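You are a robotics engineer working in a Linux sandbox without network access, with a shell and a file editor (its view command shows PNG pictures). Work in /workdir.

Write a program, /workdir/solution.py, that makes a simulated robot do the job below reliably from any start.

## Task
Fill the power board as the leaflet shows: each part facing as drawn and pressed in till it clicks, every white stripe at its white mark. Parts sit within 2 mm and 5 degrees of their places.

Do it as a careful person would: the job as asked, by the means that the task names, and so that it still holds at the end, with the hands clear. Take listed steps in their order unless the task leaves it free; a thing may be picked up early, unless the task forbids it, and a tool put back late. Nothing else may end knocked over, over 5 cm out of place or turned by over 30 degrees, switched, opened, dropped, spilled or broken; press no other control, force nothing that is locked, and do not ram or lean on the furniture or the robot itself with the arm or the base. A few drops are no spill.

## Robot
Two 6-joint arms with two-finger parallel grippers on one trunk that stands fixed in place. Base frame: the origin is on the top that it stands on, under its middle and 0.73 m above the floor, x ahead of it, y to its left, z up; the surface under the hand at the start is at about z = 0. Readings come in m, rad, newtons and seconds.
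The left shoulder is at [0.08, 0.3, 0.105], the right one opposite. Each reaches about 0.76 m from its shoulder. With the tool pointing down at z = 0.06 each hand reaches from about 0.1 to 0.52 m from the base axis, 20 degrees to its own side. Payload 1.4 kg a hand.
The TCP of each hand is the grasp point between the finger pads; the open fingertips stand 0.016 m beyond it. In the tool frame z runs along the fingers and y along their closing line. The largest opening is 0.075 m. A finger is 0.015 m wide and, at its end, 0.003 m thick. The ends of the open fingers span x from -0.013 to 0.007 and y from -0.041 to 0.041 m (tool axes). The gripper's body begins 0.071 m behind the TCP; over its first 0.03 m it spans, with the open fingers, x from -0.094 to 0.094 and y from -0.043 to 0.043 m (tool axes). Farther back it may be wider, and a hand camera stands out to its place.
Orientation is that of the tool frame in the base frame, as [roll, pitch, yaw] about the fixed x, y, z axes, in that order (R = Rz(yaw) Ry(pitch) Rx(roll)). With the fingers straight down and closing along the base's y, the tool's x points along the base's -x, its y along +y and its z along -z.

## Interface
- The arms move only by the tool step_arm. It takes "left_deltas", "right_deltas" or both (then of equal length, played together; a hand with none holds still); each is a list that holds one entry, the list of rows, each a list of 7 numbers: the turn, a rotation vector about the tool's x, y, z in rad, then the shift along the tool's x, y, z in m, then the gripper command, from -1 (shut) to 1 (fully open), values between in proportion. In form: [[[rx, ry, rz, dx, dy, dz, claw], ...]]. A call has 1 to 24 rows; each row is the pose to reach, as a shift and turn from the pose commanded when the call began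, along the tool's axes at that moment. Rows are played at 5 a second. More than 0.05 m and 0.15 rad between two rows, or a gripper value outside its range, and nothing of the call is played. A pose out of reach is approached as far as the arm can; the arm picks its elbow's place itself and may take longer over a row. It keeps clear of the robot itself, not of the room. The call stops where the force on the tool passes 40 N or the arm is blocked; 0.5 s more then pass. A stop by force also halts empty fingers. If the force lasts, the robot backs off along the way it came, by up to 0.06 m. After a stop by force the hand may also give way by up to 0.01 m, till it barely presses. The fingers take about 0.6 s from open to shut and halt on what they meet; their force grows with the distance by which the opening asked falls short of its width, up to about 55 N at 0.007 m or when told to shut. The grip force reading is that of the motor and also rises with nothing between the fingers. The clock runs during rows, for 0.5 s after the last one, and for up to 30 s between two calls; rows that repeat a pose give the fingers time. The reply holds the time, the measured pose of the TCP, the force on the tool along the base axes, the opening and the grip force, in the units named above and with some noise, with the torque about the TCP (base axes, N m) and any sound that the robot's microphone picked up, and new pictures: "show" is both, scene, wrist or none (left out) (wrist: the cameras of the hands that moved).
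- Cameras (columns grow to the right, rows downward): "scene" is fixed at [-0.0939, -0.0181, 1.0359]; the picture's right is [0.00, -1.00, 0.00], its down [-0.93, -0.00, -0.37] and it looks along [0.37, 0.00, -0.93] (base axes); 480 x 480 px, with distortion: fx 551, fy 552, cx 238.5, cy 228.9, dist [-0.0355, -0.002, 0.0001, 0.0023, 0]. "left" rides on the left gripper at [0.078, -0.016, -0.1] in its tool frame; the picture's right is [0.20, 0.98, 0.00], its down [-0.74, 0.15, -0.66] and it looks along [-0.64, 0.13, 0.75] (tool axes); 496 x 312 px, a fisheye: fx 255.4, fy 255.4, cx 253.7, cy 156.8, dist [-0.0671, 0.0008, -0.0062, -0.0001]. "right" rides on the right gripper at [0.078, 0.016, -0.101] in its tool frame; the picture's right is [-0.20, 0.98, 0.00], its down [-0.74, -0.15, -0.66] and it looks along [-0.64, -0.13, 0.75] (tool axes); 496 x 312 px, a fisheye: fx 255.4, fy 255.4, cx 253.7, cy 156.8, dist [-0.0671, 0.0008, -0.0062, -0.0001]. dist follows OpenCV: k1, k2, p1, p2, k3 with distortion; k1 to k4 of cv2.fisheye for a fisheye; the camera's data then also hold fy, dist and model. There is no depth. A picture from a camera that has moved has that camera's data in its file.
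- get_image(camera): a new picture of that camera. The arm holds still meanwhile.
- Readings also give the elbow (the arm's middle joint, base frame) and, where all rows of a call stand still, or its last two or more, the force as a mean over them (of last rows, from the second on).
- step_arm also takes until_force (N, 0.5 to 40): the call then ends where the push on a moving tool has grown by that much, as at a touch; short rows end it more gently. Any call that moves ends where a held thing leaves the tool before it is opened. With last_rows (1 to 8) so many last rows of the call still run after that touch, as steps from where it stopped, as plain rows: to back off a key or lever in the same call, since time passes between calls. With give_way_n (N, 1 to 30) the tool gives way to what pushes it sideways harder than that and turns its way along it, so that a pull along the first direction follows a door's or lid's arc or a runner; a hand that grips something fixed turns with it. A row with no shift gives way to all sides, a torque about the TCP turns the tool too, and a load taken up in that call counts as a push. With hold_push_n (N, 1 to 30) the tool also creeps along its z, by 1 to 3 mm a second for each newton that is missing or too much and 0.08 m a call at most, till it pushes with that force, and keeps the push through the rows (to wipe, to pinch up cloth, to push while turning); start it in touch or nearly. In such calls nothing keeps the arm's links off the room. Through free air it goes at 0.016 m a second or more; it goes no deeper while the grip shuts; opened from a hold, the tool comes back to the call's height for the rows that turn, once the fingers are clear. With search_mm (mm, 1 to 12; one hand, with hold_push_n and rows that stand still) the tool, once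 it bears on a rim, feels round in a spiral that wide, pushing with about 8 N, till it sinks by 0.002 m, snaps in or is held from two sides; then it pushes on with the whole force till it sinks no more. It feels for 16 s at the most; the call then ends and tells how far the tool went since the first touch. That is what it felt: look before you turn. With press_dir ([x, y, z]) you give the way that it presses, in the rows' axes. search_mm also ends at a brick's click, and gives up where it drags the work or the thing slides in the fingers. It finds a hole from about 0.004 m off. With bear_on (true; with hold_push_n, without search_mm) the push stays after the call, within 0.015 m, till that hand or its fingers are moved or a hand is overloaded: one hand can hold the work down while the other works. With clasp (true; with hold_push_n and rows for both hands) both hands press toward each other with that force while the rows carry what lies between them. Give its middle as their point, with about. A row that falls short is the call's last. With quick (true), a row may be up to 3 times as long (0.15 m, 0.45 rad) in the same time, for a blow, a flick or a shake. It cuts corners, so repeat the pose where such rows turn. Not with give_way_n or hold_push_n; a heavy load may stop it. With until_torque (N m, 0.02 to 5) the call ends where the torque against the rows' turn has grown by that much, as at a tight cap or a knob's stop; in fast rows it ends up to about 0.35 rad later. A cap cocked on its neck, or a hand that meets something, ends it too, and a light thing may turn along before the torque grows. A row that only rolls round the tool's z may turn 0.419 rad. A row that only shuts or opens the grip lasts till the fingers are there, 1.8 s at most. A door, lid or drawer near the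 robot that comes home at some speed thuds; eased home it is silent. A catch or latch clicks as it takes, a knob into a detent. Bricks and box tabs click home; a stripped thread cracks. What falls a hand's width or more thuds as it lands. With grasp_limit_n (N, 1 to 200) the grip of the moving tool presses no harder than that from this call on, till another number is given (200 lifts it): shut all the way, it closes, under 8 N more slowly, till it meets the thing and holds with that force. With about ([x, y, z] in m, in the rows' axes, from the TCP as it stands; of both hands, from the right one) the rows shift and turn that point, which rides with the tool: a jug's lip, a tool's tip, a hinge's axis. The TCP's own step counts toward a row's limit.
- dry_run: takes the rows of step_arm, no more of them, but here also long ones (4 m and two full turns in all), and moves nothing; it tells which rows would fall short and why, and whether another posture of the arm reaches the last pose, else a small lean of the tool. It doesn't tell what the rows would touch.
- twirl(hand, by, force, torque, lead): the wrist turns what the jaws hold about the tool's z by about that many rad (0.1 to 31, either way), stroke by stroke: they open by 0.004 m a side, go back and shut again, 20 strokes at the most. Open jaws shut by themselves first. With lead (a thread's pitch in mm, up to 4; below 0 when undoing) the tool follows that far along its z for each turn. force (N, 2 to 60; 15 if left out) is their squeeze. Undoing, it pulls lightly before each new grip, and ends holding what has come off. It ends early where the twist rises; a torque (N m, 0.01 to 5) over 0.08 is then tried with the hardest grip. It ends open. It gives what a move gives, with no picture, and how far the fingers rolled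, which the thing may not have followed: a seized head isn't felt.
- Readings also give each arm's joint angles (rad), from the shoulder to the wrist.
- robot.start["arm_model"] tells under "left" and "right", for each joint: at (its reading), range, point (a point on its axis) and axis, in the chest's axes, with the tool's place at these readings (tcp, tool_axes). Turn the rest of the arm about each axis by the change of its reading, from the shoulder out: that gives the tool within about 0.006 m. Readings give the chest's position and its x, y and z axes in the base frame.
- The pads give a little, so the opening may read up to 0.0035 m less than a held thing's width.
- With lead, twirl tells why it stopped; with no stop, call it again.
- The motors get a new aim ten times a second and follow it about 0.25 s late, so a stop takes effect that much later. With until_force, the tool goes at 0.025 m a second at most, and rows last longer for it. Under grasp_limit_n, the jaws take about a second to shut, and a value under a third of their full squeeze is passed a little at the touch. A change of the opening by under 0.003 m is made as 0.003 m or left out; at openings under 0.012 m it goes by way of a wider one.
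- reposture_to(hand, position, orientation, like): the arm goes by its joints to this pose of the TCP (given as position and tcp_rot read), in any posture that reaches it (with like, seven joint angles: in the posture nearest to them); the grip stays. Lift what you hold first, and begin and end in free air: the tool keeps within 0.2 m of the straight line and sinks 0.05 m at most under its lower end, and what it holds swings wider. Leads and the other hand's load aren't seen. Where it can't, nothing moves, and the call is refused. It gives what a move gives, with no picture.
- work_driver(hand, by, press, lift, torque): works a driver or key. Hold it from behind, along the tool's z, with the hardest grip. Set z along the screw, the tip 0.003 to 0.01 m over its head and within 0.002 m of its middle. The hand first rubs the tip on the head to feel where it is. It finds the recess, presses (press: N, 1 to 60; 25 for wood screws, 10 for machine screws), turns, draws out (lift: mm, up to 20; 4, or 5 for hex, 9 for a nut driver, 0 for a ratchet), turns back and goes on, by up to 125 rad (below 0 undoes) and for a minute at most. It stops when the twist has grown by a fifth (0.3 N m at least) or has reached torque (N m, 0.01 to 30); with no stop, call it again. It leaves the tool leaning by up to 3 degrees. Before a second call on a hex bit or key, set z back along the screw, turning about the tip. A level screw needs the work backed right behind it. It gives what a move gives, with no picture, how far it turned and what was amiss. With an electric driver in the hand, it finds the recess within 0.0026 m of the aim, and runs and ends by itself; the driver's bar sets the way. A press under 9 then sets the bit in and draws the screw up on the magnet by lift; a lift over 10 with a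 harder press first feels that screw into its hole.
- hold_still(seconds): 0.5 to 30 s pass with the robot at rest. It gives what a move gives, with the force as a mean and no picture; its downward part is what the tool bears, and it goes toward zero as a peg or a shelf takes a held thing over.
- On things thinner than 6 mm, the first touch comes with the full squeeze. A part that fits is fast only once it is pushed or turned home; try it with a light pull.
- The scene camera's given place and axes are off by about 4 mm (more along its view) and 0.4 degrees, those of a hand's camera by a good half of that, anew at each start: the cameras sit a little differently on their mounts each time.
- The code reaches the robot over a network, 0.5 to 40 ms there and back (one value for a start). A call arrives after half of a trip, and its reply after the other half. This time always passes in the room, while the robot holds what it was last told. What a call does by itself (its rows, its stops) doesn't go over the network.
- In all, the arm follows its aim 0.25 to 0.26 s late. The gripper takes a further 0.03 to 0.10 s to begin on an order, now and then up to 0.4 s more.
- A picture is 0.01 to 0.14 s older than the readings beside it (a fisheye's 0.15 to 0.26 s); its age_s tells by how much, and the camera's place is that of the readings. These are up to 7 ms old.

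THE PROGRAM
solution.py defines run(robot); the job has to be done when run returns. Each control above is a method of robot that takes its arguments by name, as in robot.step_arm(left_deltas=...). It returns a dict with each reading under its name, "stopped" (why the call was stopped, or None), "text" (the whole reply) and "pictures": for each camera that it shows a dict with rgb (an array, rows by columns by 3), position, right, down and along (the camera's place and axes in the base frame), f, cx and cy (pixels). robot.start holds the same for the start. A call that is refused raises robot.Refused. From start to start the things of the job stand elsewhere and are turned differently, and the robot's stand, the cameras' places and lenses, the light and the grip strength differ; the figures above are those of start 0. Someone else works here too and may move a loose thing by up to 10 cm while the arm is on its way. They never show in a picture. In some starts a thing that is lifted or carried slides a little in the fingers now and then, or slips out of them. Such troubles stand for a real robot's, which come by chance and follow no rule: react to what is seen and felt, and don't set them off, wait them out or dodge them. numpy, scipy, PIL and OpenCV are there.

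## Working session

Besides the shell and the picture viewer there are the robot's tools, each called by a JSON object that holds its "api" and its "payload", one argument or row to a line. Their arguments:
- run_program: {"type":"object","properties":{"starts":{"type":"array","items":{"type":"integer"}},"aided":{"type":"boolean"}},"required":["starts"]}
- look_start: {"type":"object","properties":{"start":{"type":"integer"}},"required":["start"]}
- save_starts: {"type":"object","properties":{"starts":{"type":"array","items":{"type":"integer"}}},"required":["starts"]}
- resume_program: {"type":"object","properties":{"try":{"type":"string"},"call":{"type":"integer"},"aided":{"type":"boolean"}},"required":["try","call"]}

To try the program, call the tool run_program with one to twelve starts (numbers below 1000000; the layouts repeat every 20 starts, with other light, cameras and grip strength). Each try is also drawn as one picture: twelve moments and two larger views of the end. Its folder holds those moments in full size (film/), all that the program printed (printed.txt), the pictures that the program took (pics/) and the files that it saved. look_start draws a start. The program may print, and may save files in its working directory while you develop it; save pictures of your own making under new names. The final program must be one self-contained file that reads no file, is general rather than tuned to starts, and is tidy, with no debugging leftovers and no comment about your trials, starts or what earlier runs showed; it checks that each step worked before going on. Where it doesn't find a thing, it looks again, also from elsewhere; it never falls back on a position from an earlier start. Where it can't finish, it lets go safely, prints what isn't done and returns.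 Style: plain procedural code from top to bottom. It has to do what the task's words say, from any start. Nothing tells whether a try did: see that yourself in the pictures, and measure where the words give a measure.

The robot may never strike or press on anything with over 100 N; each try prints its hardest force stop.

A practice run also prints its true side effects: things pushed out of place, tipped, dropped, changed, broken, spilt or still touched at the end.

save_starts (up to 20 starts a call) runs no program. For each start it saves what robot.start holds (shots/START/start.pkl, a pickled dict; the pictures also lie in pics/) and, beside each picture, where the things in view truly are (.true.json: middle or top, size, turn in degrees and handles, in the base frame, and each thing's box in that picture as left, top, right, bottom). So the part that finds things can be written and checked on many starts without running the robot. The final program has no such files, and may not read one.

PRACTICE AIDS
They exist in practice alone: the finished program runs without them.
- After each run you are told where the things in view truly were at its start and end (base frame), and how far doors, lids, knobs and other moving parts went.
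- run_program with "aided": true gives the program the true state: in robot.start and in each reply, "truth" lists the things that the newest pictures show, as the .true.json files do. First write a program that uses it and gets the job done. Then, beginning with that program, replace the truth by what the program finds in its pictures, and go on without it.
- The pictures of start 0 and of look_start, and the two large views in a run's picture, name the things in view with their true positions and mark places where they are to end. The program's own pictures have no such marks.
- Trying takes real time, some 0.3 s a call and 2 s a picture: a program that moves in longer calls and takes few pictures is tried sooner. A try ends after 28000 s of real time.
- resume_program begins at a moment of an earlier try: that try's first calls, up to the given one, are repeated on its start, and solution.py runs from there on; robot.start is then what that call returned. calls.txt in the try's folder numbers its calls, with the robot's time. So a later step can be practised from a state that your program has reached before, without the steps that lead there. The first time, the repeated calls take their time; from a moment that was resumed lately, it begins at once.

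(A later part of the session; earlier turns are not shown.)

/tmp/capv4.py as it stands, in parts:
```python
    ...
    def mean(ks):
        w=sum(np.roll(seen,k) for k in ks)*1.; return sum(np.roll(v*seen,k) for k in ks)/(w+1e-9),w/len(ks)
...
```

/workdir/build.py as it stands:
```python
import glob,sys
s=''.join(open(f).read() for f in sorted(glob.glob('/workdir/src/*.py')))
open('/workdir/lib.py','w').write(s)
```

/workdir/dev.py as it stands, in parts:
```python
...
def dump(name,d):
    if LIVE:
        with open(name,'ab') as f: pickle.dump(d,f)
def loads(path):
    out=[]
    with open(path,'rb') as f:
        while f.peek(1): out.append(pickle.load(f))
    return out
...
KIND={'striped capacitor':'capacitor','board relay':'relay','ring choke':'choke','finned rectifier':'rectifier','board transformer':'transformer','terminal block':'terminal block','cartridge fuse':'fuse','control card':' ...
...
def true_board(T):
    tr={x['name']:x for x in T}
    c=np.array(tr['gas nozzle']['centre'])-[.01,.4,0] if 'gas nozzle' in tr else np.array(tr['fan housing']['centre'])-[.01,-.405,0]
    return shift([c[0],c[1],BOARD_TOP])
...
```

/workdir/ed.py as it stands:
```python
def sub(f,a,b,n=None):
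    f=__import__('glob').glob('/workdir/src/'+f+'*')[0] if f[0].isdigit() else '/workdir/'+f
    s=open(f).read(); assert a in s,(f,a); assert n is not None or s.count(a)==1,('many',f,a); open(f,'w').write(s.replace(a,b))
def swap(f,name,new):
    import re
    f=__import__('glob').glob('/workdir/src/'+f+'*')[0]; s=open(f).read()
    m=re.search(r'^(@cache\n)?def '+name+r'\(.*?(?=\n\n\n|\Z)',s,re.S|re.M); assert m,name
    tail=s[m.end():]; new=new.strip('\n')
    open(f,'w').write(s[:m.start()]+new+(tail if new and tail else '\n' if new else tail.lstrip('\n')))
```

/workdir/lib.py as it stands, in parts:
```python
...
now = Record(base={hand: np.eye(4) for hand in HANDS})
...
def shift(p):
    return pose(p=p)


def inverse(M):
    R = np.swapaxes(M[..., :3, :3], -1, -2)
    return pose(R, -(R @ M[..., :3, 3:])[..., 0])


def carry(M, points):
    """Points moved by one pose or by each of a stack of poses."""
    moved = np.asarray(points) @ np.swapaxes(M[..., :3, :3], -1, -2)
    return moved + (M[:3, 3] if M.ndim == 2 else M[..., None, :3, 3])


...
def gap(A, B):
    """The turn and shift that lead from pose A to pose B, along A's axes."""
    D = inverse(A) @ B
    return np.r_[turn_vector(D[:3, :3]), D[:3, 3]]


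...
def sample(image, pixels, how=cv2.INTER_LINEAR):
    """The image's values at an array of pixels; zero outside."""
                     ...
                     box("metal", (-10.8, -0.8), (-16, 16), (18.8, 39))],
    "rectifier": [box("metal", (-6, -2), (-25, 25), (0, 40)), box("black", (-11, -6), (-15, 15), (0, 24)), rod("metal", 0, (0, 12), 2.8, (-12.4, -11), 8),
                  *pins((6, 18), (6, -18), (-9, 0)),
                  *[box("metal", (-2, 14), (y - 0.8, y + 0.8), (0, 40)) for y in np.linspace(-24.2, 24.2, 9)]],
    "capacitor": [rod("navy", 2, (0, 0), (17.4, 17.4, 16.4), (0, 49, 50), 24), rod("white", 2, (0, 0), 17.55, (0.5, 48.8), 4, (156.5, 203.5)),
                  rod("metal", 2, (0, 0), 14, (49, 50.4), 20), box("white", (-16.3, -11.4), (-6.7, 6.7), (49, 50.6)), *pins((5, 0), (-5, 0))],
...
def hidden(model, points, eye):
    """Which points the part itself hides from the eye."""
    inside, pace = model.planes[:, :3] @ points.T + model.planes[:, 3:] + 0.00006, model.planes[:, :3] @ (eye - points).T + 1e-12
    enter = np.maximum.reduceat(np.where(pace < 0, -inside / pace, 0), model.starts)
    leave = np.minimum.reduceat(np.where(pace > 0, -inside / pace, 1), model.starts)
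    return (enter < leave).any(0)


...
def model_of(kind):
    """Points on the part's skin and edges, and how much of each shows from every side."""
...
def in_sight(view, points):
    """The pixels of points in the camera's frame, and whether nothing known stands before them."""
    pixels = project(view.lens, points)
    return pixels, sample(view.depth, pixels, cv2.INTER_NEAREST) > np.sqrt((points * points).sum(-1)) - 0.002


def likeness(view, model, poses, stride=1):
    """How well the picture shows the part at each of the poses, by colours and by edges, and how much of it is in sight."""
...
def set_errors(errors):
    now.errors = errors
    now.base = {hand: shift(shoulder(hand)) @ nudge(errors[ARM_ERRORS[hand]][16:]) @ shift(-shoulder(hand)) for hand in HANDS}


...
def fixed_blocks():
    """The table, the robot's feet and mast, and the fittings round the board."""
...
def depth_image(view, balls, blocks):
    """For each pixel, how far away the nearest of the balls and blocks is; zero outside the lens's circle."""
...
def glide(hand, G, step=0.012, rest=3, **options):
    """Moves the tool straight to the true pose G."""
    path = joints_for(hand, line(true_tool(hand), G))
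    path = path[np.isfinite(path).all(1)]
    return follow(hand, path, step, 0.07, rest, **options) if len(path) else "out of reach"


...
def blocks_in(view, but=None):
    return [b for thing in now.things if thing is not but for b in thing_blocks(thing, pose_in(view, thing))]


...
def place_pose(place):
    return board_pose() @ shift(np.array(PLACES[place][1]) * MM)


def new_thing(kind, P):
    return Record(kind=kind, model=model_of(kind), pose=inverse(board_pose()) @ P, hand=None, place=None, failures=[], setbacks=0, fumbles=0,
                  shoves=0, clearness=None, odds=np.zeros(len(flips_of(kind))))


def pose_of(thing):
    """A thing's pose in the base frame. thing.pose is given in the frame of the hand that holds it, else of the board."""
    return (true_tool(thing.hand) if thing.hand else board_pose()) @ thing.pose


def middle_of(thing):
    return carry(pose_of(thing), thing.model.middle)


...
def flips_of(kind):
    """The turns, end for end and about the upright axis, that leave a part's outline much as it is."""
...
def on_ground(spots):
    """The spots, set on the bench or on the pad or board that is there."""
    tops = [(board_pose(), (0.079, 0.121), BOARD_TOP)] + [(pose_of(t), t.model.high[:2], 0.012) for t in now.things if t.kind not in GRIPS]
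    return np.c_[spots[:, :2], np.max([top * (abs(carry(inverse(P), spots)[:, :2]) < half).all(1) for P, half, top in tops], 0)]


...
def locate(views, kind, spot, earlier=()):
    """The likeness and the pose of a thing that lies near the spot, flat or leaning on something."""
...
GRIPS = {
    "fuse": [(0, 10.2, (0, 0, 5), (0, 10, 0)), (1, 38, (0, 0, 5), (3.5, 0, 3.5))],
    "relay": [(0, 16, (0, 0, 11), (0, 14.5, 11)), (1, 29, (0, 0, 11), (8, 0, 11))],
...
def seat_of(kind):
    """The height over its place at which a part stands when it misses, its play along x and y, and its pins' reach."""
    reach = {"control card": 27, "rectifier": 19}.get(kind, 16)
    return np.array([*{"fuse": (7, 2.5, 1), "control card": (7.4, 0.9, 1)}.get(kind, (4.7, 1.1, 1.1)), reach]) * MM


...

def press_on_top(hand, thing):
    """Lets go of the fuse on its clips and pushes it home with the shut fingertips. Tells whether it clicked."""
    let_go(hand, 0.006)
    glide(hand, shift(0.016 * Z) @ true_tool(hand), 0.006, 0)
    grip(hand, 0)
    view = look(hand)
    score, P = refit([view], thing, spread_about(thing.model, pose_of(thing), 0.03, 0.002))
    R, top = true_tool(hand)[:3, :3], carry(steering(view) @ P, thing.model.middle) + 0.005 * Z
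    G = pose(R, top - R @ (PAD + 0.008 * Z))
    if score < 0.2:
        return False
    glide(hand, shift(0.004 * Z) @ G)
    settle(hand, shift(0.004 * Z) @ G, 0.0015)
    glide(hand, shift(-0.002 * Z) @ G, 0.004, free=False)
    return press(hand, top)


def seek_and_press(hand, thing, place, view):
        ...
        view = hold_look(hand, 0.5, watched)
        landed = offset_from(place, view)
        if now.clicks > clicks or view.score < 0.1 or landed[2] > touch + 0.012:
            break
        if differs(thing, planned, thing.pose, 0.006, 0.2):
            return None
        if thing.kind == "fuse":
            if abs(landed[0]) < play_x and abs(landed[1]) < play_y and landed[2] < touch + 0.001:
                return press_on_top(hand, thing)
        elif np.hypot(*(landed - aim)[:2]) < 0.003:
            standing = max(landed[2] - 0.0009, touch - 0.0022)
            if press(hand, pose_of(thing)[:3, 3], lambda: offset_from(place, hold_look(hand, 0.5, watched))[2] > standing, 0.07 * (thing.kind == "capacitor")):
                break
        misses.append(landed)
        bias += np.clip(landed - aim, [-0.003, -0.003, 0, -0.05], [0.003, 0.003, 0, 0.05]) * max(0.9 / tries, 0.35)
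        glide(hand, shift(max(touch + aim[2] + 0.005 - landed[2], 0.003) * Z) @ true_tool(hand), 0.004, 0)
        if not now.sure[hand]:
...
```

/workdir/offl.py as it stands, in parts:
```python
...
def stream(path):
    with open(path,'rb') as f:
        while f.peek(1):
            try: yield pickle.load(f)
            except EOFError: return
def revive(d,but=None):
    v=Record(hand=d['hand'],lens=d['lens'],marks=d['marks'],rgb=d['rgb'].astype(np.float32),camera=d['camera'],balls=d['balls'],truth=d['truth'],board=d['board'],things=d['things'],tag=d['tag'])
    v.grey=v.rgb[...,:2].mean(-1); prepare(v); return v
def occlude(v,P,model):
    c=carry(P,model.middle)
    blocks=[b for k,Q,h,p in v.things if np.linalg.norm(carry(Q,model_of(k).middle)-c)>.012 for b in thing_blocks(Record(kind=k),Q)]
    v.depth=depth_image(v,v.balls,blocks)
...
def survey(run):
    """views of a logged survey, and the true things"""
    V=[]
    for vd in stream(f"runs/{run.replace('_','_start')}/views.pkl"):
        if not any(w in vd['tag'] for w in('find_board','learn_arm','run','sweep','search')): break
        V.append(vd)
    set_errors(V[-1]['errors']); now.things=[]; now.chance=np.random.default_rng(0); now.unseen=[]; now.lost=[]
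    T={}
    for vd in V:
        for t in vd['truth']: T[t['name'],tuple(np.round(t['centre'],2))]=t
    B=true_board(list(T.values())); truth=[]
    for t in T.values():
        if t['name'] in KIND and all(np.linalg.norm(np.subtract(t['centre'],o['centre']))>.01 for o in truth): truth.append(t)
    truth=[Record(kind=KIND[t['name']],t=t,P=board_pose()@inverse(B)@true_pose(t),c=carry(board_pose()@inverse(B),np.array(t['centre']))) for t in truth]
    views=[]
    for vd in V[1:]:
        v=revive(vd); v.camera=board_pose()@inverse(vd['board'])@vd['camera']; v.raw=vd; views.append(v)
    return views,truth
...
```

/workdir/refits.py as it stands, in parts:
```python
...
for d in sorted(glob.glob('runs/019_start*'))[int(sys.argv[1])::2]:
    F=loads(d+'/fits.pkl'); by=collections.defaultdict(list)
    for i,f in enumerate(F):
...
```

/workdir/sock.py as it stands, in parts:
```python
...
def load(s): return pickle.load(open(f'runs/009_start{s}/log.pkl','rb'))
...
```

```bash
cd /workdir; cat > /tmp/e1.py <<'EOF'
from ed import *
sub('50','"fuse": [(0, 10.2, (0, 0, 5), (0, 10, 0)),','"fuse": [(0, 10.2, (0, 0, 5), (0, 17, 0)),')
sub('60','{"fuse": (7, 2.5, 1),','{"fuse": (7, 1.4, 1),')
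sub('60','''    if score < 0.2:
        return False
    glide(hand, shift(0.004 * Z) @ G)''','''    if score < 0.4 or abs(gap(place_pose(place), P)[3:5]).max() > 0.004:
        return False
    glide(hand, shift(0.004 * Z) @ G)''')
sub('60','def press_on_top(hand, thing):','def press_on_top(hand, thing, place):')
sub('60','return press_on_top(hand, thing)','return press_on_top(hand, thing, place)')
EOF
PYTHONPATH=. python /tmp/e1.py; for f in runs/02[24]_start*/trace.txt; do awk '/ TOP/{f=1} f&&/fit#/{print FILENAME, $0; f=0}' $f; done | cut -c6-150; python fv.py 024_41 full 130 132 135 138 141 144
```

```text
022_start11/trace.txt   fit#9 fuse s1.06 t[0.3,-0.1,0.5] d[0.6,-0.6,-0.4]  true[0,0,-1]y-90t19
022_start11/trace.txt   fit#23 fuse s1.16 t[-0.3,-0.0,-0.6] d[0.3,0.2,-0.1]  true[0,0,-1]y90t1
022_start13/trace.txt   fit#8 fuse s1.11 t[0.1,-0.1,0.3] d[0.1,-0.3,-0.2]  true[0,0,-1]y-90t10
022_start13/trace.txt   fit#17 fuse s1.17 t[-0.4,0.0,0.3] d[0.5,0.1,-0.4]  true[0,0,-1]y90t24
022_start14/trace.txt   fit#10 fuse s1.21 t[0.1,-0.1,0.5] d[-0.9,-0.6,-0.1]  true[0,0,0]y-90t9
022_start14/trace.txt   fit#17 fuse s1.26 t[0.1,-0.1,-0.5] d[0.8,0.1,-0.6]  true[-1,0,1]y-90t41
022_start17/trace.txt   fit#11 fuse s1.01 t[-0.1,-0.1,0.6] d[-0.5,-0.5,0.3]  true[0,0,-2]y-90t7
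022_start17/trace.txt   fit#18 fuse s1.21 t[-0.1,-0.2,0.1] d[0.2,-0.2,0.3]  true[0,0,-1]y-90t10
022_start19/trace.txt   fit#9 fuse s1.18 t[0.3,-0.0,-1.0] d[0.2,0.8,-0.1]  true[0,0,-1]y-90t145
022_start19/trace.txt   fit#18 fuse s0.97 t[-0.4,-0.0,0.2] d[0.4,0.8,-0.2]  true[0,0,-1]y90t10
022_start62/trace.txt   fit#8 fuse s1.07 t[0.6,-0.1,-0.5] d[0.1,-0.3,-0.3]  true[0,0,-1]y-90t27
022_start62/trace.txt   fit#27 fuse s1.21 t[0.1,0.0,-0.5] d[-0.0,0.5,-0.6]  true[0,0,0]y90t144
022_start63/trace.txt   fit#8 fuse s0.99 t[-0.3,0.0,0.0] d[-0.4,0.5,0.0]  true[0,0,-1]y-90t10
022_start63/trace.txt   fit#23 fuse s1.23 t[0.4,-0.0,0.9] d[-0.0,0.0,0.3]  true[0,-1,-2]y-90t49
022_start75/trace.txt   fit#18 fuse s0.95 t[-0.4,0.2,0.0] d[-1.4,0.1,-0.7]  true[0,0,-1]y-90t8
022_start75/trace.txt   fit#31 fuse s1.09 t[0.5,0.2,-1.6] d[-0.6,0.2,0.7]  true[0,0,0]y-90t3
024_start24/trace.txt   fit#8 fuse s1.08 t[-0.0,-0.0,-0.2] d[-0.9,0.2,-1.3]  true[0,0,-1]y90t24
024_start24/trace.txt   fit#16 fuse s0.86 t[-0.2,0.1,1.2] d[-0.5,0.6,-0.6]  true[1,-1,1]y90t12
024_start25/trace.txt   fit#10 fuse s1.08 t[-0.1,0.0,-0.8] d[-0.3,0.0,-0.0]  true[0,0,-1]y90t10
024_start25/trace.txt   fit#18 fuse s1.21 t[0.2,-0.1,0.3] d[0.4,-0.3,-0.3]  true[0,0,-1]y-90t10
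024_start34/trace.txt   fit#10 fuse s1.14 t[-0.2,0.1,0.8] d[0.5,0.5,0.3]  true[0,0,0]y-90t25
024_start34/trace.txt   fit#17 fuse s1.20 t[-0.2,0.1,0.6] d[0.7,0.3,-0.2]  true[-1,0,0]y-90t41
024_start37/trace.txt   fit#10 fuse s1.15 t[-0.4,0.0,0.9] d[-1.4,0.1,1.1]  true[-1,0,0]y-90t8
024_start37/trace.txt   fit#17 fuse s1.16 t[0.2,-0.0,0.5] d[-0.1,-0.4,-0.3]  true[0,0,-1]y-90t11
024_start40/trace.txt   fit#9 fuse s0.98 t[-0.7,-0.0,0.7] d[-0.1,0.3,0.8]  true[1,0,-1]y90t103
024_start40/trace.txt   fit#16 fuse s1.12 t[-0.7,0.0,0.3] d[0.4,-0.5,-0.5]  true[0,0,-1]y90t10
024_start41/trace.txt   fit#8 fuse s1.09 t[0.5,-0.1,0.9] d[-0.3,-0.0,0.3]  true[0,0,-1]y90t12
024_start41/trace.txt   fit#18 fuse s1.13 t[0.0,-0.1,-1.1] d[-0.1,-0.3,-0.9]  true[-1,0,-1]y88t4
024_start51/trace.txt   fit#8 fuse s0.54 t[0.5,0.0,-0.6] d[1.7,3.4,-1.5]  true[6,1,-8]y-127t48
024_start51/trace.txt   fit#26 fuse s0.97 t[0.0,-0.0,-0.2] d[0.1,-0.2,0.9]  true[1,0,-1]y-92t2
024_start51/trace.txt   fit#34 fuse s1.23 t[-0.4,0.1,0.3] d[0.3,0.6,-0.4]  true[0,0,0]y-91t20
024_start51/trace.txt   fit#70 fuse s1.28 t[-0.4,0.1,0.5] d[0.2,0.1,-0.4]  true[0,0,0]y-90t133
024_start75/trace.txt   fit#8 fuse s0.84 t[-0.4,-0.1,0.0] d[-1.0,0.2,1.4]  true[0,0,-1]y-90t8
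024_start75/trace.txt   fit#17 fuse s1.25 t[0.3,0.0,0.4] d[0.3,0.7,-1.4]  true[-1,0,0]y-90t5
```

View /workdir/v/a.png

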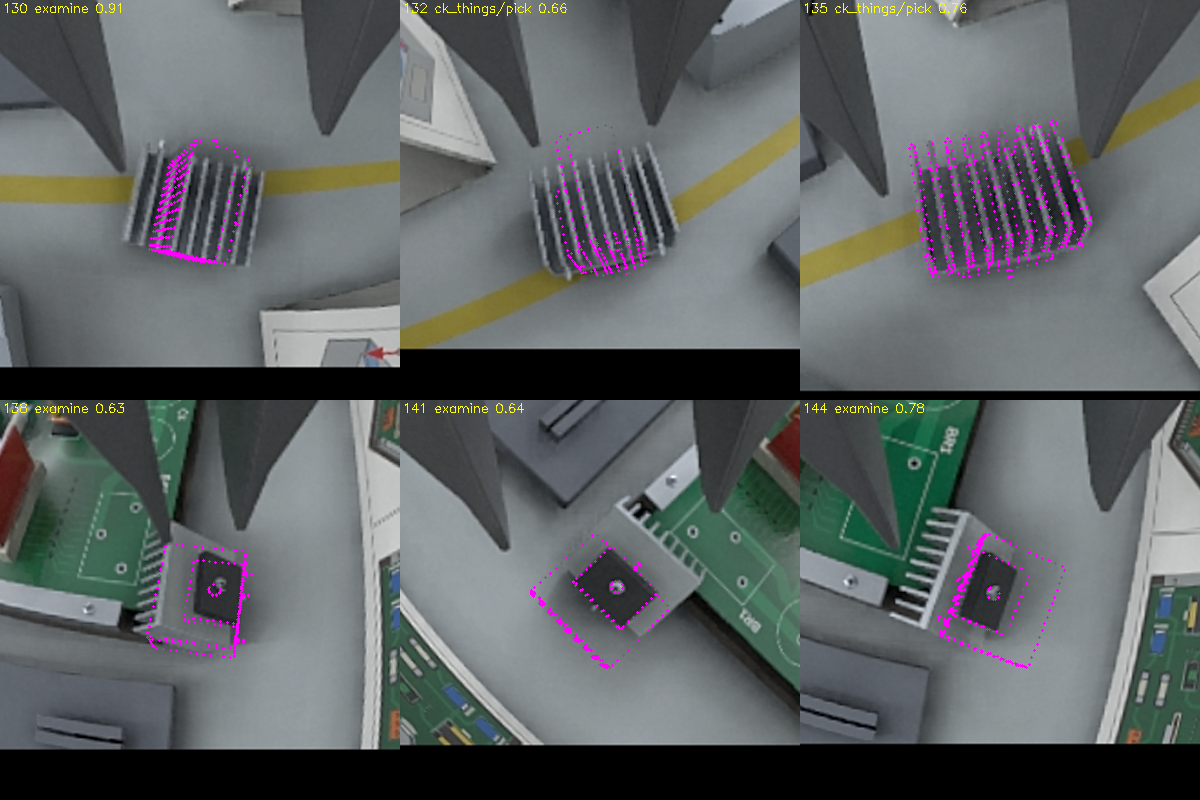

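```bash
cd /workdir; cat > /tmp/g1.py <<'EOF'
from offl import *
import glob
m=model_of('rectifier')
nrm=m.skin_shown.sum(0); 
# openness: share of the facing directions from which a point shows
eyes=m.middle+0.2*SIGHT_LINES
open_=np.array([~hidden(m,m.skin,e) for e in eyes]).mean(0)*2
print(len(m.skin),np.histogram(open_,np.arange(0,1.21,.1))[0])
out=[];keep=[]
for d in sorted(glob.glob('runs/02[24]_start*')):
    F=loads(d+'/fits.pkl'); want={f['n']:(i,f) for i,f in enumerate(F) if f['kind']=='rectifier'}
    B=None;k=0
    for n,vd in enumerate(stream(d+'/views.pkl')):
        if B is None:
            try: B=true_board(vd['truth'])
            except KeyError: pass
        if n not in want and n+1 not in want: continue
        if n in want: i,f=want[n]
        elif want[n+1][1]['tag']=='examine': i,f=want[n+1]
        else: continue
        ts=[t for t in vd['truth'] if KIND.get(t['name'])=='rectifier']
        if not ts: continue
        t=ts[0]; tc=carry(vd['board']@inverse(B),np.array(t['centre']))
        keep.append(dict(run=d[5:].replace('start',''),i=i,f=f,vd=vd,t=t,tc=tc,B=B))
        if np.linalg.norm(tc-carry(f['P'],m.middle))>.003 or 'offset' in vd['tag'] or f['tag']=='examine': continue
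        v=revive(vd); occlude(v,f['P'],m); M=inverse(v.camera)@f['P']; eye=inverse(M)[:3,3]
        px,seen=in_sight(v,carry(M,m.skin)); side=((eye-m.middle)@SIGHT_LINES.T).argmax()
        w=m.skin_shown[side]*seen*~hidden(m,m.skin,eye)*(m.paint==list(PAINTS).index('metal'))
        ok=w>0
        out.append(np.c_[open_[ok],w[ok]/w.sum(),sample(v.tone,px[ok]),np.full(ok.sum(),'hold' in f['tag'] or 'over' in f['tag'])])
pickle.dump(keep,open('/tmp/rect.pkl','wb'))
o=np.concatenate(out); print(len(out),len(keep))
for held in (0,1):
  for a in np.arange(0,1.1,.1):
    s=o[(o[:,0]>=a)&(o[:,0]<a+.1)&(o[:,5]==held)]
    if len(s): mu=np.average(s[:,2:5],0,s[:,1]); print(held,f'{a:.1f} share {s[:,1].sum()/o[o[:,5]==held,1].sum():.2f}',mu.round(2),np.sqrt(np.average((s[:,2:5]-mu)**2,0,s[:,1])).round(2))
EOF
time PYTHONPATH=.:$PYTHONPATH python /tmp/g1.py
```

```text
780 [ 78 155 150  83  63  42  17   9  86  88   7   2]
211 323
0 0.0 share 0.00 [-0.02  0.04 -0.66] [0.01 0.01 0.17]
0 0.1 share 0.33 [-0.02  0.04 -0.84] [0.02 0.02 0.28]
0 0.2 share 0.09 [-0.02  0.05 -0.77] [0.02 0.02 0.3 ]
0 0.3 share 0.06 [-0.02  0.04 -0.7 ] [0.02 0.02 0.28]
0 0.4 share 0.04 [-0.01  0.03 -0.61] [0.02 0.03 0.27]
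0 0.5 share 0.01 [-0.01  0.02 -0.54] [0.02 0.05 0.28]
0 0.6 share 0.00 [-0.01  0.01 -0.48] [0.02 0.08 0.26]
0 0.7 share 0.00 [-0.01  0.02 -0.23] [0.02 0.03 0.21]
0 0.8 share 0.12 [-0.02  0.03 -0.42] [0.01 0.02 0.29]
0 0.9 share 0.33 [-0.    0.02 -0.29] [0.01 0.03 0.2 ]
0 1.0 share 0.01 [-0.01  0.01 -0.37] [0.01 0.04 0.24]
1 0.0 share 0.00 [-0.02  0.03 -1.  ] [0.03 0.02 0.28]
1 0.1 share 0.07 [-0.02  0.04 -1.13] [0.03 0.02 0.37]
1 0.2 share 0.06 [-0.03  0.03 -1.06] [0.04 0.03 0.48]
1 0.3 share 0.05 [-0.03  0.02 -0.96] [0.04 0.03 0.5 ]
1 0.4 share 0.03 [-0.02  0.02 -0.84] [0.03 0.03 0.46]
1 0.5 share 0.04 [-0.04  0.   -0.71] [0.07 0.05 0.4 ]
1 0.6 share 0.04 [-0.06 -0.02 -0.62] [0.09 0.05 0.29]
1 0.7 share 0.02 [-0.06 -0.01 -0.54] [0.07 0.04 0.27]
1 0.8 share 0.46 [-0.03  0.   -0.52] [0.05 0.03 0.27]
1 0.9 share 0.21 [-0.02  0.01 -0.56] [0.05 0.03 0.31]
1 1.0 share 0.01 [-0.04 -0.   -0.51] [0.1  0.06 0.34]
real	0m21.260s
user	0m17.893s
sys	0m2.552s
```

```bash
cd /workdir; sed -n 1,125p src/25_room.py
```

```text
# ---------------------------------------------------------------- the robot's shape and what it must keep clear of (mm)

FINGER = [(16, -11, 5, 3), (-10, -26, 8, 10), (-35, -56, 8, 19), (-50, -88, 8, 24)]
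ARM_BALLS = [(1, 0, 0, 70, 40), (1, 0, 0, 135, 40), (1, 0, 0, 200, 40), (1, 0, 0, 264, 50), (2, 35, 0, 50, 42), (2, 95, 0, 60, 35),
             (2, 145, 0, 60, 33), (2, 195, 0, 60, 33), (2, 245, 0, 60, 43), (3, 35, 0, 35, 38), (3, 74, 0, 55, 38), (4, -5, 0, 0, 38)]
BENCH = [(-79, 79, -121, 121, 14), (-75.5, 75.5, -111, 111, 21.5), (-61, 61, 106, 121, 25), (-61, 61, -121, -106, 25),
         (-6, 26, 384, 416, 80), (-118, -62, 432, 478, 39), (-55, 75, -470, -340, 44), (-131, -89, -533, -347, 27), (-140, 105, -780, -505, 28),
         (-25, 55, 478, 590, 112), (-140, 60, 480, 700, 25)]
LEAFLETS = [(-800, -352), (-221, 221), (318, 820)]


def finger_balls():
    """Balls (x, y, z, radius) that fill a finger; y runs outward from its pad."""
    table, balls = np.array(FINGER[::-1], float), []
    for z in (14.5, 11, 7, 2, -4, -11, -19, -28, -38, -49):
        low, high, thick = (np.interp(z, table[:, 0], table[:, k]) for k in (1, 2, 3))
        count = int((high - low) / max(0.8 * thick, 5)) + 1
        balls += [(x, thick / 2, z, thick / 2) for x in np.linspace(low + thick / 2, high - thick / 2, count)]
    return np.array(balls) * MM


FINGER_BALLS = finger_balls()


def hand_balls(hand, opening):
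    """Balls that fill the gripper, in the tool's frame."""
    body = [(x, y, -73, 18) for x in (-76, -55, -34, -13) for y in (-25, 0, 25)] + [(-44, 0, -103, 32), (-44, 0, -133, 32), (-74, 0, -95, 20)]
    camera = [(x, -SIDE[hand] * x / 5, -116, 9) for x in (-5, 10, 25, 40, 55)] + [(81, -16 * SIDE[hand], -108, 19)]
    finger = FINGER_BALLS + [0, opening / 2, 0, 0]
    return np.concatenate([finger, finger * [1, -1, 1, 1], np.array(body + camera) * MM])


def move_balls(M, balls):
    middles = carry(M, balls[:, :3])
    return np.concatenate([middles, np.broadcast_to(balls[:, 3:], middles.shape[:-1] + (1,))], -1)


def arm_balls(hand, q):
    frames, balls = links(hand, q), np.array(ARM_BALLS)
    return np.concatenate([move_balls(frames[k], balls[balls[:, 0] == k, 1:] * MM) for k in (1, 2, 3, 4)], -2)


def block(M, low, high):
    """A box between two corners in the frame M: the pose that leads into its own frame, and its half size."""
    low, high = np.array(low) * MM, np.array(high) * MM
    return inverse(M @ shift((low + high) / 2)), (high - low) / 2


def foot_blocks():
    return [block(shift([0.06, y, 0]), *box) for y in (-0.3, 0.3) for box in (((-40, -100, 0), (40, 100, 22)), ((-45, -45, 0), (55, 45, 140)))]


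def fixed_blocks():
    """The table, the robot's feet and mast, and the fittings round the board."""
    level, base = board_pose() @ shift(-now.errors[2] * Z), np.eye(4)
    blocks = [block(base, (-2000, -2000, -500), (2000, 2000, 0)), block(base, (-45, -45, 0), (45, 45, 25)),
              block(base, (-25, -25, 0), (25, 25, 900)), *foot_blocks()]
    blocks += [block(level, (x0, y0, 0), (x1, y1, top)) for x0, x1, y0, y1, top in BENCH]
    return blocks + [block(level @ pose(turn(0.55 * Y), [0.176, 0, 0]), (0, y0, 0), (200, y1, 320)) for y0, y1 in LEAFLETS]


def block_distances(balls, blocks):
    """How far each ball (last axis but one) is from the nearest block."""
    flat = np.nan_to_num(balls.reshape(-1, 4).astype(np.float32))
    low, high = flat[:, :3].min(0), flat[:, :3].max(0)
    nearest = np.full(len(flat), 0.1, np.float32)
    for into, half in blocks:
        if (abs(carry(into, (low + high) / 2)) - half - abs(into[:3, :3]) @ (high - low) / 2).max() < 0.1:
            out = abs(np.float32(into[:3, :3]) @ flat[:, :3].T + np.float32(into[:3, 3:])) - np.float32(half[:, None])
            nearest = np.minimum(nearest, np.sqrt((np.maximum(out, 0) ** 2).sum(0)) + np.minimum(out.max(0), 0))
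    return (nearest - flat[:, 3]).reshape(balls.shape[:-1])


def ball_distance(a, b):
    """The least distance between two sets of balls, or between those of two stacks."""
    a, b = a.astype(np.float32), b.astype(np.float32)
    squares = (a[..., :3] ** 2).sum(-1)[..., None] + (b[..., :3] ** 2).sum(-1)[..., None, :] - 2 * a[..., :3] @ np.swapaxes(b[..., :3], -1, -2)
    return (np.sqrt(np.maximum(squares, 0)) - a[..., 3:] - b[..., None, :, 3]).min((-1, -2))


def rough_balls(hand, opening, load=()):
    """Fewer and larger balls round the gripper and its load."""
    finger = np.array([(-3, 2, 9, 9), (-7, 4, -6, 16), (-8, 8, -28, 18), (-35, 8, -30, 18), (-10, 12, -48, 18), (-42, 12, -50, 18),
                       (-72, 12, -52, 18)]) * MM + [0, opening / 2, 0, 0]
    return np.concatenate([finger, finger * [1, -1, 1, 1], hand_balls(hand, opening)[2 * len(FINGER_BALLS):], np.reshape(load, (-1, 4))])


def width_of(hand):
    return now.reading[hand + "_width"]


def body_balls(hand, q, opening=None):
    tool = rough_balls(hand, width_of(hand) if opening is None else opening, load_balls(hand))
    return np.concatenate([arm_balls(hand, q), move_balls(tool_pose(hand, q), tool)], -2)


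def self_room(hand, q, opening):
    """The room that is left before the robot's controller, which goes by the joints' readings, keeps the hand off the feet or its upper arm."""
    frames, balls = links(hand, q - now.errors[ARM_ERRORS[hand]][:6]), rough_balls(hand, opening)
    feet = [block(now.base[hand] @ shift([0.06, y, 0]), (-17, -wide, 0), (17, wide, top)) for y in (-0.3, 0.3) for wide, top in ((82, 48), (17, 150))]
    upper_arm = [block(np.eye(4), (-34, -15, -22), (18, 15, 264))]
    return np.minimum(block_distances(move_balls(frames[-1], balls), feet),
                      block_distances(move_balls(inverse(frames[1]) @ frames[-1], balls), upper_arm)).min(-1) - 0.018


def clearance(hand, q, blocks, other=None, opening=None):
    """The room round the arm at each set of joint angles. The other arm's balls count as 1 cm larger."""
    opening = width_of(hand) if opening is None else opening
    balls = body_balls(hand, q, opening)
    room = np.minimum(block_distances(balls[..., 2:, :], blocks).min(-1), self_room(hand, q, opening))
    return room if other is None else np.minimum(room, ball_distance(balls, other) - 0.01)


def within_limits(q, margin=0.05):
    return ((q > LIMITS[:, 0] + margin) & (q < LIMITS[:, 1] - margin)).all(-1)


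def way_is_free(hand, path, blocks, other, ends):
    """Whether the arm keeps 2 cm clear along the path, or nearly as much as its ends have, near them."""
    fine = np.concatenate([np.linspace(a, b, int(abs(b - a).max() / 0.07) + 2) for a, b in zip(path, path[1:])])
    needed = np.minimum.reduce([np.minimum(room - 0.003 + 0.05 * abs(fine - q).max(1), 0.02) for q, room in ends])
    return all((clearance(hand, fine[k::4], blocks, other) > needed[k::4]).all() for k in (2, 0, 1, 3) if len(fine) > k)
```

```bash
cd /workdir; cat src/30_motion.py
```

```text
# ---------------------------------------------------------------- motion

# How far an aim must lead a moving joint (mrad): friction, friction per N m of load, offset, offset per N m; and the doubt of each.
LEADS = np.array([[5, 0, 0, 0], [5.5, 2.2, 0, 0], [5, 2.1, 0, -0.8], [11, 4, 0, 0], [12, 8, 0, 0], [12, 0, 0, 0]]) * MM
LEAD_DOUBTS = np.array([[2, 0, 1, 0], [3, 0.6, 2, 0.6], [3, 0.6, 2, 0.8], [3, 6, 2, 6], [4, 8, 2, 8], [4, 0, 2, 0]]) * MM
STIFFNESS = np.array([80, 80, 80, 10, 10, 10])
WIDEST = 0.075


def note(reply):
    now.reading, now.clicks = reply, now.clicks + ("snap" in reply["text"])
    return reply


def check_loads():
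    """Raises InterruptedError where a held thing has left the fingers."""
    for hand, thing in now.held.items():
        if thing and width_of(hand) < 0.5 * now.gripped[hand]:
            now.held[hand] = None
            lose(thing)
            raise InterruptedError(f"the {thing.kind} has slipped out of the fingers")


def play(aims, opening=None, **options):
    """Commands the hands through rows of joint angles; aims and opening are keyed by hand. Returns why it stopped."""
    now.opening.update(opening or {})
    count, first = max(len(rows) for rows in aims.values()), 0
    aims = {hand: np.array([rows[min(i, len(rows) - 1)] for i in range(count)]) for hand, rows in aims.items()}
    while first < count:
        deltas, last = {}, min(first + 24, count)
        for hand, rows in aims.items():
            origin, claw = tool_pose(hand, now.aim[hand]), float(np.clip(2 * now.opening[hand] / WIDEST - 1, -1, 1))
            deltas[hand] = [gap(origin, G).tolist() + [claw] for G in tool_pose(hand, rows[first:last])]
            last = min([last] + [first + i for i, row in enumerate(deltas[hand]) if np.linalg.norm(row[:3]) > 2.5])
        try:
            reply = note(now.robot.step_arm(**{hand + "_deltas": [rows[:last - first]] for hand, rows in deltas.items()}, **options))
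        except now.robot.Refused as refusal:
            return str(refusal)
        trouble = reply["stopped"] or ("out of reach" if "out of reach" in reply["text"] else None)
        for hand in HANDS:
            if reply["stopped"] or (trouble and hand in aims):
                now.aim[hand], now.sure[hand] = read_joints(hand), False
            elif hand in aims:
                now.aim[hand] = aims[hand][last - 1]
        check_loads()
        if trouble:
            return trouble
        first = last
    return None


def spaced(hand, path, shift_step, turn_step):
    """Rows along a path of joint angles, no farther apart than the steps."""
    fine = np.concatenate([np.linspace(a, b, 12, endpoint=False) for a, b in zip(path, path[1:])] + [path[-1:]])
    G = tool_pose(hand, fine)
    D = inverse(G[:-1]) @ G[1:]
    turned = np.arccos(np.clip((np.trace(D[:, :3, :3], axis1=1, axis2=2) - 1) / 2, -1, 1))
    steps = np.maximum.reduce([np.linalg.norm(D[:, :3, 3], axis=1) / shift_step, turned / turn_step,
                               abs(np.diff(fine, axis=0)).max(1) / (1.2 * turn_step)])
    along = np.r_[0, np.cumsum(steps + 1e-9)]
    pace = np.r_[0.5, np.ones(max(int(along[-1] - 0.3), 0)), 0.6, 0.2]
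    wanted = np.cumsum(pace) / pace.sum() * along[-1]
    return np.stack([np.interp(wanted, along, fine[:, j]) for j in range(6)], -1)


def lead_terms(hand, q, way):
    torques = np.r_[0, weight_torques(hand, q), 0]
    return np.stack([way, way * abs(torques), np.ones(6), torques], -1)


def leads(hand, q, way):
    """How far the aims must lie beyond the joints to move them this way, as learnt from the latest moves."""
    terms = lead_terms(hand, q, way)
    expected = (terms * LEADS).sum(1)
    for j in range(6):
        moves = [move for move in now.moves[hand][-80:] if move.telling[j]]
        if moves:
            F, places = np.array([terms[j]] + [move.terms[j] for move in moves]), np.array([q] + [move.q for move in moves])
            near = np.exp(-((places[:, None] - places) ** 2).sum(-1) / 0.4 ** 2)
            K = F * LEAD_DOUBTS[j] ** 2 @ F.T + 0.0025 ** 2 * (near * (1 + np.outer(F[:, 0], F[:, 0])) + 1.5 * np.eye(len(F)))
            expected[j] += K[0, 1:] @ np.linalg.solve(K[1:, 1:], [move.strain[j] for move in moves] - F[1:] @ LEADS[j])
    return expected


def follow(hand, path, shift_step, turn_step, rest, free=True, **options):
    """Makes the true joint angles follow the path, leading each joint by its friction. Returns why it stopped."""
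    start, read = true_joints(hand), read_joints(hand)
    rows = spaced(hand, np.array([start, *path]), shift_step, turn_step)
    steps = np.diff(np.r_[[start], rows], axis=0)
    errors = np.linspace(joint_errors(hand, read), joint_errors(hand, rows[-1]), len(rows) + 1)[1:]
    lead = np.where(steps > 0, *[leads(hand, rows[-1], way * np.ones(6)) + way * BACKLASH for way in (1, -1)])
    aims = np.where(abs(rows - start).max(0) > 0.001, rows - errors + lead, now.aim[hand])
    aims = list(np.clip(aims, LIMITS[:, 0] + 0.003, LIMITS[:, 1] - 0.003))
    now.strained[hand] = not free
    trouble = play({hand: aims + aims[-1:] * rest}, **options)
    if free and now.sure[hand] and not trouble:
        q, way = read_joints(hand), np.sign(steps[-1])
        telling = ((q - read) * way > 0.006) & (steps[-3:].sum(0) * way > 0.006)
        now.moves[hand].append(Record(q=q, terms=lead_terms(hand, q, way), strain=now.aim[hand] - q, telling=telling))
    return trouble


def travel(hand, goal, rest=3):
    """Moves the arm briskly through free air to these true joint angles. Tells whether it got there."""
    for attempt in range(3):
        if not now.sure[hand]:
            set_aim(hand)
        path = find_way(hand, goal, all_blocks())
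        if path is not None and not follow(hand, path, 0.07 / (1 + attempt), 0.28 / (1 + attempt), rest, quick=True):
            return True
    return False


def line(A, B, count=5):
    """Poses along the straight way from A to B."""
    v = gap(A, B)
    return np.array([A @ nudge(v * k / count) for k in range(1, count + 1)])


def glide(hand, G, step=0.012, rest=3, **options):
    """Moves the tool straight to the true pose G."""
    path = joints_for(hand, line(true_tool(hand), G))
    path = path[np.isfinite(path).all(1)]
    return follow(hand, path, step, 0.07, rest, **options) if len(path) else "out of reach"


def miss_of(hand, G, weights=(0.02, 0.02, 0.03, 1, 1, 1)):
    """How far the tool is from the pose G; a turn counts by what it does a little way off."""
    return np.linalg.norm(gap(true_tool(hand), G) * weights)


def settle(hand, G, tolerance=0.001, weights=(0.02, 0.02, 0.03, 1, 1, 1), tries=5):
    """Works off what friction has left between the tool and the pose G. Joints move in small jerks, so it stirs as few as will do."""
    for _ in range(tries):
        q, here = true_joints(hand), true_tool(hand)
        miss, J = gap(here, G) * weights, jacobian(hand, q, here) * np.array(weights)[:, None]
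        choices = []
        for moving in np.stack(grid(*[(0, 1)] * 6), -1):
            step = np.linalg.solve((J * moving).T @ (J * moving) + 0.02 ** 2 * np.eye(6), (J * moving).T @ miss)
            if (abs(step) >= 0.003 * moving).all() and within_limits(q + step, 0.015):
                choices.append((((miss - J @ step) ** 2).sum() + ((J * moving * 0.0025) ** 2).sum() + ((0.03 * step) ** 2).sum(), step))
        step = min(choices, key=lambda choice: choice[0])[1] if choices else np.zeros(6)
        if np.linalg.norm(miss) < tolerance or not step.any() or follow(hand, [q + step], 0.02, 0.1, 0):
            break
    return miss_of(hand, G, weights) < 2 * tolerance


def push(hand, point, force, twist=0):
    """Bears down on what the tool touches at the point with this force, by straining each joint as much as that takes. The twist turns it about the upright."""
    q, J = read_joints(hand), jacobian(hand, true_joints(hand), shift(point))
    strain = -force * J[5] / STIFFNESS
    way = np.clip(strain / 0.01, -1, 1) * [1, 1, 1, 0, 0, 0]
    aim = np.clip(q + strain + leads(hand, q, way) + np.linalg.lstsq(J, twist * np.eye(6)[2], 0.005)[0], LIMITS[:, 0] + 0.003, LIMITS[:, 1] - 0.003)
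    count = max(3, int(abs(aim - now.aim[hand]).sum() / 0.1) + 1)
    now.strained[hand] = True
    return play({hand: [*np.linspace(now.aim[hand], aim, count + 1)[1:], aim]})


def grip(hand, opening):
    """Opens or shuts the fingers and gives the width that they come to."""
    play({hand: [now.aim[hand]] * 3}, {hand: opening})
    return width_of(hand)


def set_aim(hand):
    """Gives the arm an absolute aim where it stands, so that what it is commanded is known again."""
    q = np.clip(read_joints(hand), LIMITS[:, 0] + 0.02, LIMITS[:, 1] - 0.02)
    G = inverse(now.base[hand]) @ tool_pose(hand, q)
    try:
        note(now.robot.reposture_to(hand=hand, position=G[:3, 3].tolist(), orientation=Rotation.from_matrix(G[:3, :3]).as_euler("xyz").tolist()))
        now.aim[hand], now.sure[hand] = q, True
    except now.robot.Refused:
        pass


def robot_balls(view):
    """The balls of both arms, those of the picture's own hand placed by its camera."""
    sets = [arm_balls(hand, true_joints(hand)) for hand in HANDS if hand != view.hand]
    return np.concatenate(sets + [move_balls(tool_in(view, hand), hand_balls(hand, width_of(hand))) for hand in HANDS])


def tool_in(view, hand):
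    return view.camera @ inverse(camera_mount(hand)) if hand == view.hand else true_tool(hand)


def pose_in(view, thing):
    return tool_in(view, thing.hand) @ thing.pose if thing.hand else pose_of(thing)


def blocks_in(view, but=None):
    return [b for thing in now.things if thing is not but for b in thing_blocks(thing, pose_in(view, thing))]


def make_view(name, picture):
    view = Record(hand=name, lens=now.lens[name], marks=0, rgb=picture["rgb"].astype(np.float32))
    view.grey = view.rgb[..., :2].mean(-1)
    if name == "scene":
        view.camera = given_place(picture) if now.scene is None else board_pose() @ now.scene
    else:
        view.q, view.camera = taut_joints(name), true_tool(name) @ camera_mount(name)
    view.free = np.float32(depth_image(view, robot_balls(view), blocks_in(view)) > 5)
    if name != "scene":
        place_view(view)
    view.balls = robot_balls(view)
    prepare(view)
    return view


def look(name):
    """A new picture. Pictures are older than the readings, so an arm that still trails far behind its aim first gets time to come to rest."""
    if name in HANDS and not now.strained[name] and abs(now.aim[name] - read_joints(name)).max() > 0.035:
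        play({name: [now.aim[name]] * 3})
    return make_view(name, now.robot.get_image(camera=name)["pictures"][name])


def begin(robot):
    now.robot, now.reading, now.sights, now.scene, now.clicks = robot, robot.start, [], None, 0
    now.opening, now.sure, now.held = dict.fromkeys(HANDS, WIDEST), dict.fromkeys(HANDS, False), dict.fromkeys(HANDS)
    now.moves, now.strained, now.gripped, now.clear = {hand: [] for hand in HANDS}, dict.fromkeys(HANDS, False), {}, {}
    now.chance, now.things, now.lost, now.phantoms, now.unseen = np.random.default_rng(0), [], [], [], []
    now.first_errors, now.first_spread = usual_errors()
    now.spread = now.first_spread
    set_errors(now.first_errors)
    pictures = robot.start["pictures"]
    now.lens = {name: {key: picture[key] for key in ("f", "fy", "cx", "cy", "dist", "model")} for name, picture in pictures.items()}
    now.aim = {hand: read_joints(hand) for hand in HANDS}
    now.mount = {hand: inverse(read_tool(hand)) @ given_place(pictures[hand]) for hand in HANDS}
    for hand in HANDS:
        own = Record(lens=now.lens[hand], rgb=pictures[hand]["rgb"], camera=now.mount[hand])
        now.clear[hand] = cv2.erode(np.float32(depth_image(own, hand_balls(hand, WIDEST), []) > 5), np.ones((25, 25)), borderValue=0)
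```

```bash
cd /workdir; cat > exset.py <<'EOF'
# python exset.py make RUNGLOB : collect examine cases -> /tmp/ex.pkl ; two.sh exset.py TAG [kind] : run locate ; python exset.py show TAG...
from offl import *
import glob,sys,collections
if sys.argv[1]=='make':
    with open('/tmp/ex.pkl','wb') as out:
      for d in sorted(glob.glob('runs/'+sys.argv[2])):
        F=loads(d+'/fits.pkl'); want={f['n']:(i,f) for i,f in enumerate(F) if f['tag']=='examine'}; B=None; last=[]
        for n,vd in enumerate(stream(d+'/views.pkl')):
            if B is None:
                try: B=true_board(vd['truth'])
                except KeyError: pass
            last=last+[vd] if 'examine' in vd['tag'] else []
            if n in want and last:
                i,f=want[n]; m=model_of(f['kind']); c=carry(f['P'],m.middle)
                k,Q=min(((k,Q) for k,Q,h,p in last[-1]['things'] if k==f['kind']),key=lambda e:np.linalg.norm(carry(e[1],m.middle)-c))
                ts=[t for v in last for t in v['truth'] if KIND.get(t['name'])==k]; Fm=vd['board']@inverse(B)
                t=min(ts,key=lambda t:np.linalg.norm(carry(Fm,np.array(t['centre']))-c)) if ts else None
                pickle.dump(dict(run=d[5:].replace('start',''),i=i,kind=k,before=Q,views=last[-3:],t=t,F=Fm,f=f),out); last=[]
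    sys.exit()
if sys.argv[1]=='show':
    for tag in sys.argv[2:]:
        R=[r for i in (0,1) for r in pickle.load(open(f'/tmp/ex_{tag}_{i}.pkl','rb'))]; G=collections.defaultdict(list); print('==',tag,f"cpu {np.mean([r['cpu'] for r in R]):.1f}")
        for r in R: G[r['kind'][:4]].append(r)
        for k in sorted(G):
            g=[r for r in G[k] if r['real']]
            print(k,len(g),f"err {np.median([r['d'] for r in g])*1000:.1f} ang {np.degrees(np.median([r['a'] for r in g])):.1f} score {min(r['score'] for r in g):.2f}/{np.median([r['score'] for r in g]):.2f}",'null',[round(float(r['score']),2) for r in G[k] if not r['real']],
              *[f"{r['run']}#{r['i']}:{r['d']*1000:.0f}/{np.degrees(r['a']):.0f}/{r['score']:.2f}" for r in g if r['d']>.0055 or r['a']>.13])
    sys.exit()
out=[]
for n,c in enumerate(stream('/tmp/ex.pkl')):
    if n%2!=int(sys.argv[1]) or (len(sys.argv)>3 and not c['kind'].startswith(sys.argv[3])): continue
    k=c['kind']; m=model_of(k); set_errors(c['views'][-1]['errors']); now.chance=np.random.default_rng(n); now.unseen=[]
    now.things=[new_thing(kk,Q) for kk,Q,h,p in c['views'][-1]['things']]; thing=min((t for t in now.things if t.kind==k),key=lambda t:np.linalg.norm(pose_of(t)-c['before']))
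    views=[]
    for vd in c['views']:
        v=revive(vd); v.depth=depth_image(v,v.balls,fixed_blocks()[1:]+blocks_in(v,thing))
        if likeness(v,m,c['before'][None])[1][0]>.6: views.append(v)
    if not views: continue
    t0=time.process_time(); spot=middle_of(thing)
    score,P=lib.reexamine(views,thing) if hasattr(lib,'reexamine') else locate(views,k,on_ground(spot[None])[0],[pose_of(thing)])
    r=dict(run=c['run'],i=c['i'],kind=k,score=score,P=P,cpu=time.process_time()-t0,real=False,n=n)
    if c['t']:
        t=c['t']; tc=carry(c['F'],np.array(t['centre'])); r['real']=np.linalg.norm(tc-spot)<.04; r['d']=np.linalg.norm(tc-carry(P,m.middle))
        Q=P@(flips_of(k) if k!='capacitor' else flips_of(k)[[0,36]]); ax=Q[:,:3,1] if k!='capacitor' else None
        tilt=abs(np.arccos(Q[:,2,2].clip(-1,1))-np.radians(t['tilt']))
        yaw=abs((np.arctan2(-Q[:,1,1],-Q[:,0,1])-np.radians(t['yaw'])+np.pi/2)%np.pi-np.pi/2)*np.hypot(Q[:,0,1],Q[:,1,1])
        r['a']=(tilt if k=='capacitor' else yaw if k=='fuse' else np.hypot(tilt,yaw)).min()
    out.append(r)
pickle.dump(out,open(f'/tmp/ex_{sys.argv[2]}_{sys.argv[1]}.pkl','wb'))
EOF
cat two.sh; python build.py; python exset.py make '02[24]_start*'; ls -la /tmp/ex.pkl; time ./two.sh exset.py base; python exset.py show base
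```

```text
#!/bin/bash
for i in 0 1; do OMP_NUM_THREADS=1 OPENBLAS_NUM_THREADS=1 PYTHONPATH=.:$PYTHONPATH python $1 $i $2 > /tmp/o$i 2>&1 & done; wait; cat /tmp/o0 /tmp/o1
-rw-r--r-- 1 agent agent 268018229 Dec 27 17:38 /tmp/ex.pkl
== base cpu 0.3
capa 53 err 1.5 ang 0.1 score 0.45/1.29 null [-0.08, -0.27] 022_11#150:11/90/0.45 024_75#118:4/8/1.06 022_63#118:6/0/1.42
chok 33 err 1.1 ang 1.9 score 0.73/0.99 null [-0.1, -0.58] 022_19#55:4/17/0.90 022_75#123:4/46/0.85 024_41#81:7/60/0.73 022_14#98:9/42/0.87 024_41#87:1/11/0.85
cont 22 err 1.1 ang 0.6 score 0.49/1.18 null [] 022_75#201:6/0/0.49
fuse 55 err 1.2 ang 1.0 score -0.15/0.94 null [-0.05, 0.33, 0.27, 0.38, -0.17, 0.08, -0.32, 0.19] 022_75#2:12/1/0.52 022_75#5:11/0/0.36 022_75#7:9/13/0.48 022_75#22:6/1/0.47 024_51#46:10/6/0.90 022_62#11:26/51/-0.11 022_75#1:10/0/0.45 022_75#4:11/2/0.36 024_51#37:28/20/-0.15 024_51#51:8/9/0.80
rect 24 err 2.5 ang 1.1 score 0.61/0.87 null [0.42] 024_41#133:9/1/0.90 024_41#138:10/45/0.64 024_41#144:20/44/0.75 024_41#161:12/4/0.78 022_13#128:17/91/0.61 024_41#130:12/0/0.91 024_41#141:18/45/0.65 024_41#147:20/47/0.72
rela 36 err 1.0 ang 0.9 score 0.78/1.07 null [] 022_11#25:1/11/1.10 022_17#20:6/4/0.78 022_75#63:7/2/1.07 022_14#19:6/1/1.10 022_75#61:8/3/0.89 024_24#17:2/9/1.40 024_40#18:1/13/1.12
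term 18 err 1.9 ang 3.3 score 0.84/1.06 null [] 022_11#66:2/17/1.12 022_17#73:1/13/0.94 022_62#52:3/16/1.06 022_17#45:6/90/1.11 022_75#71:2/12/1.02 024_37#44:3/10/0.92 024_75#49:2/11/1.07
tran 25 err 1.1 ang 0.6 score 0.67/1.08 null [0.06]
real	1m5.579s
user	2m8.449s
sys	0m0.515s
```

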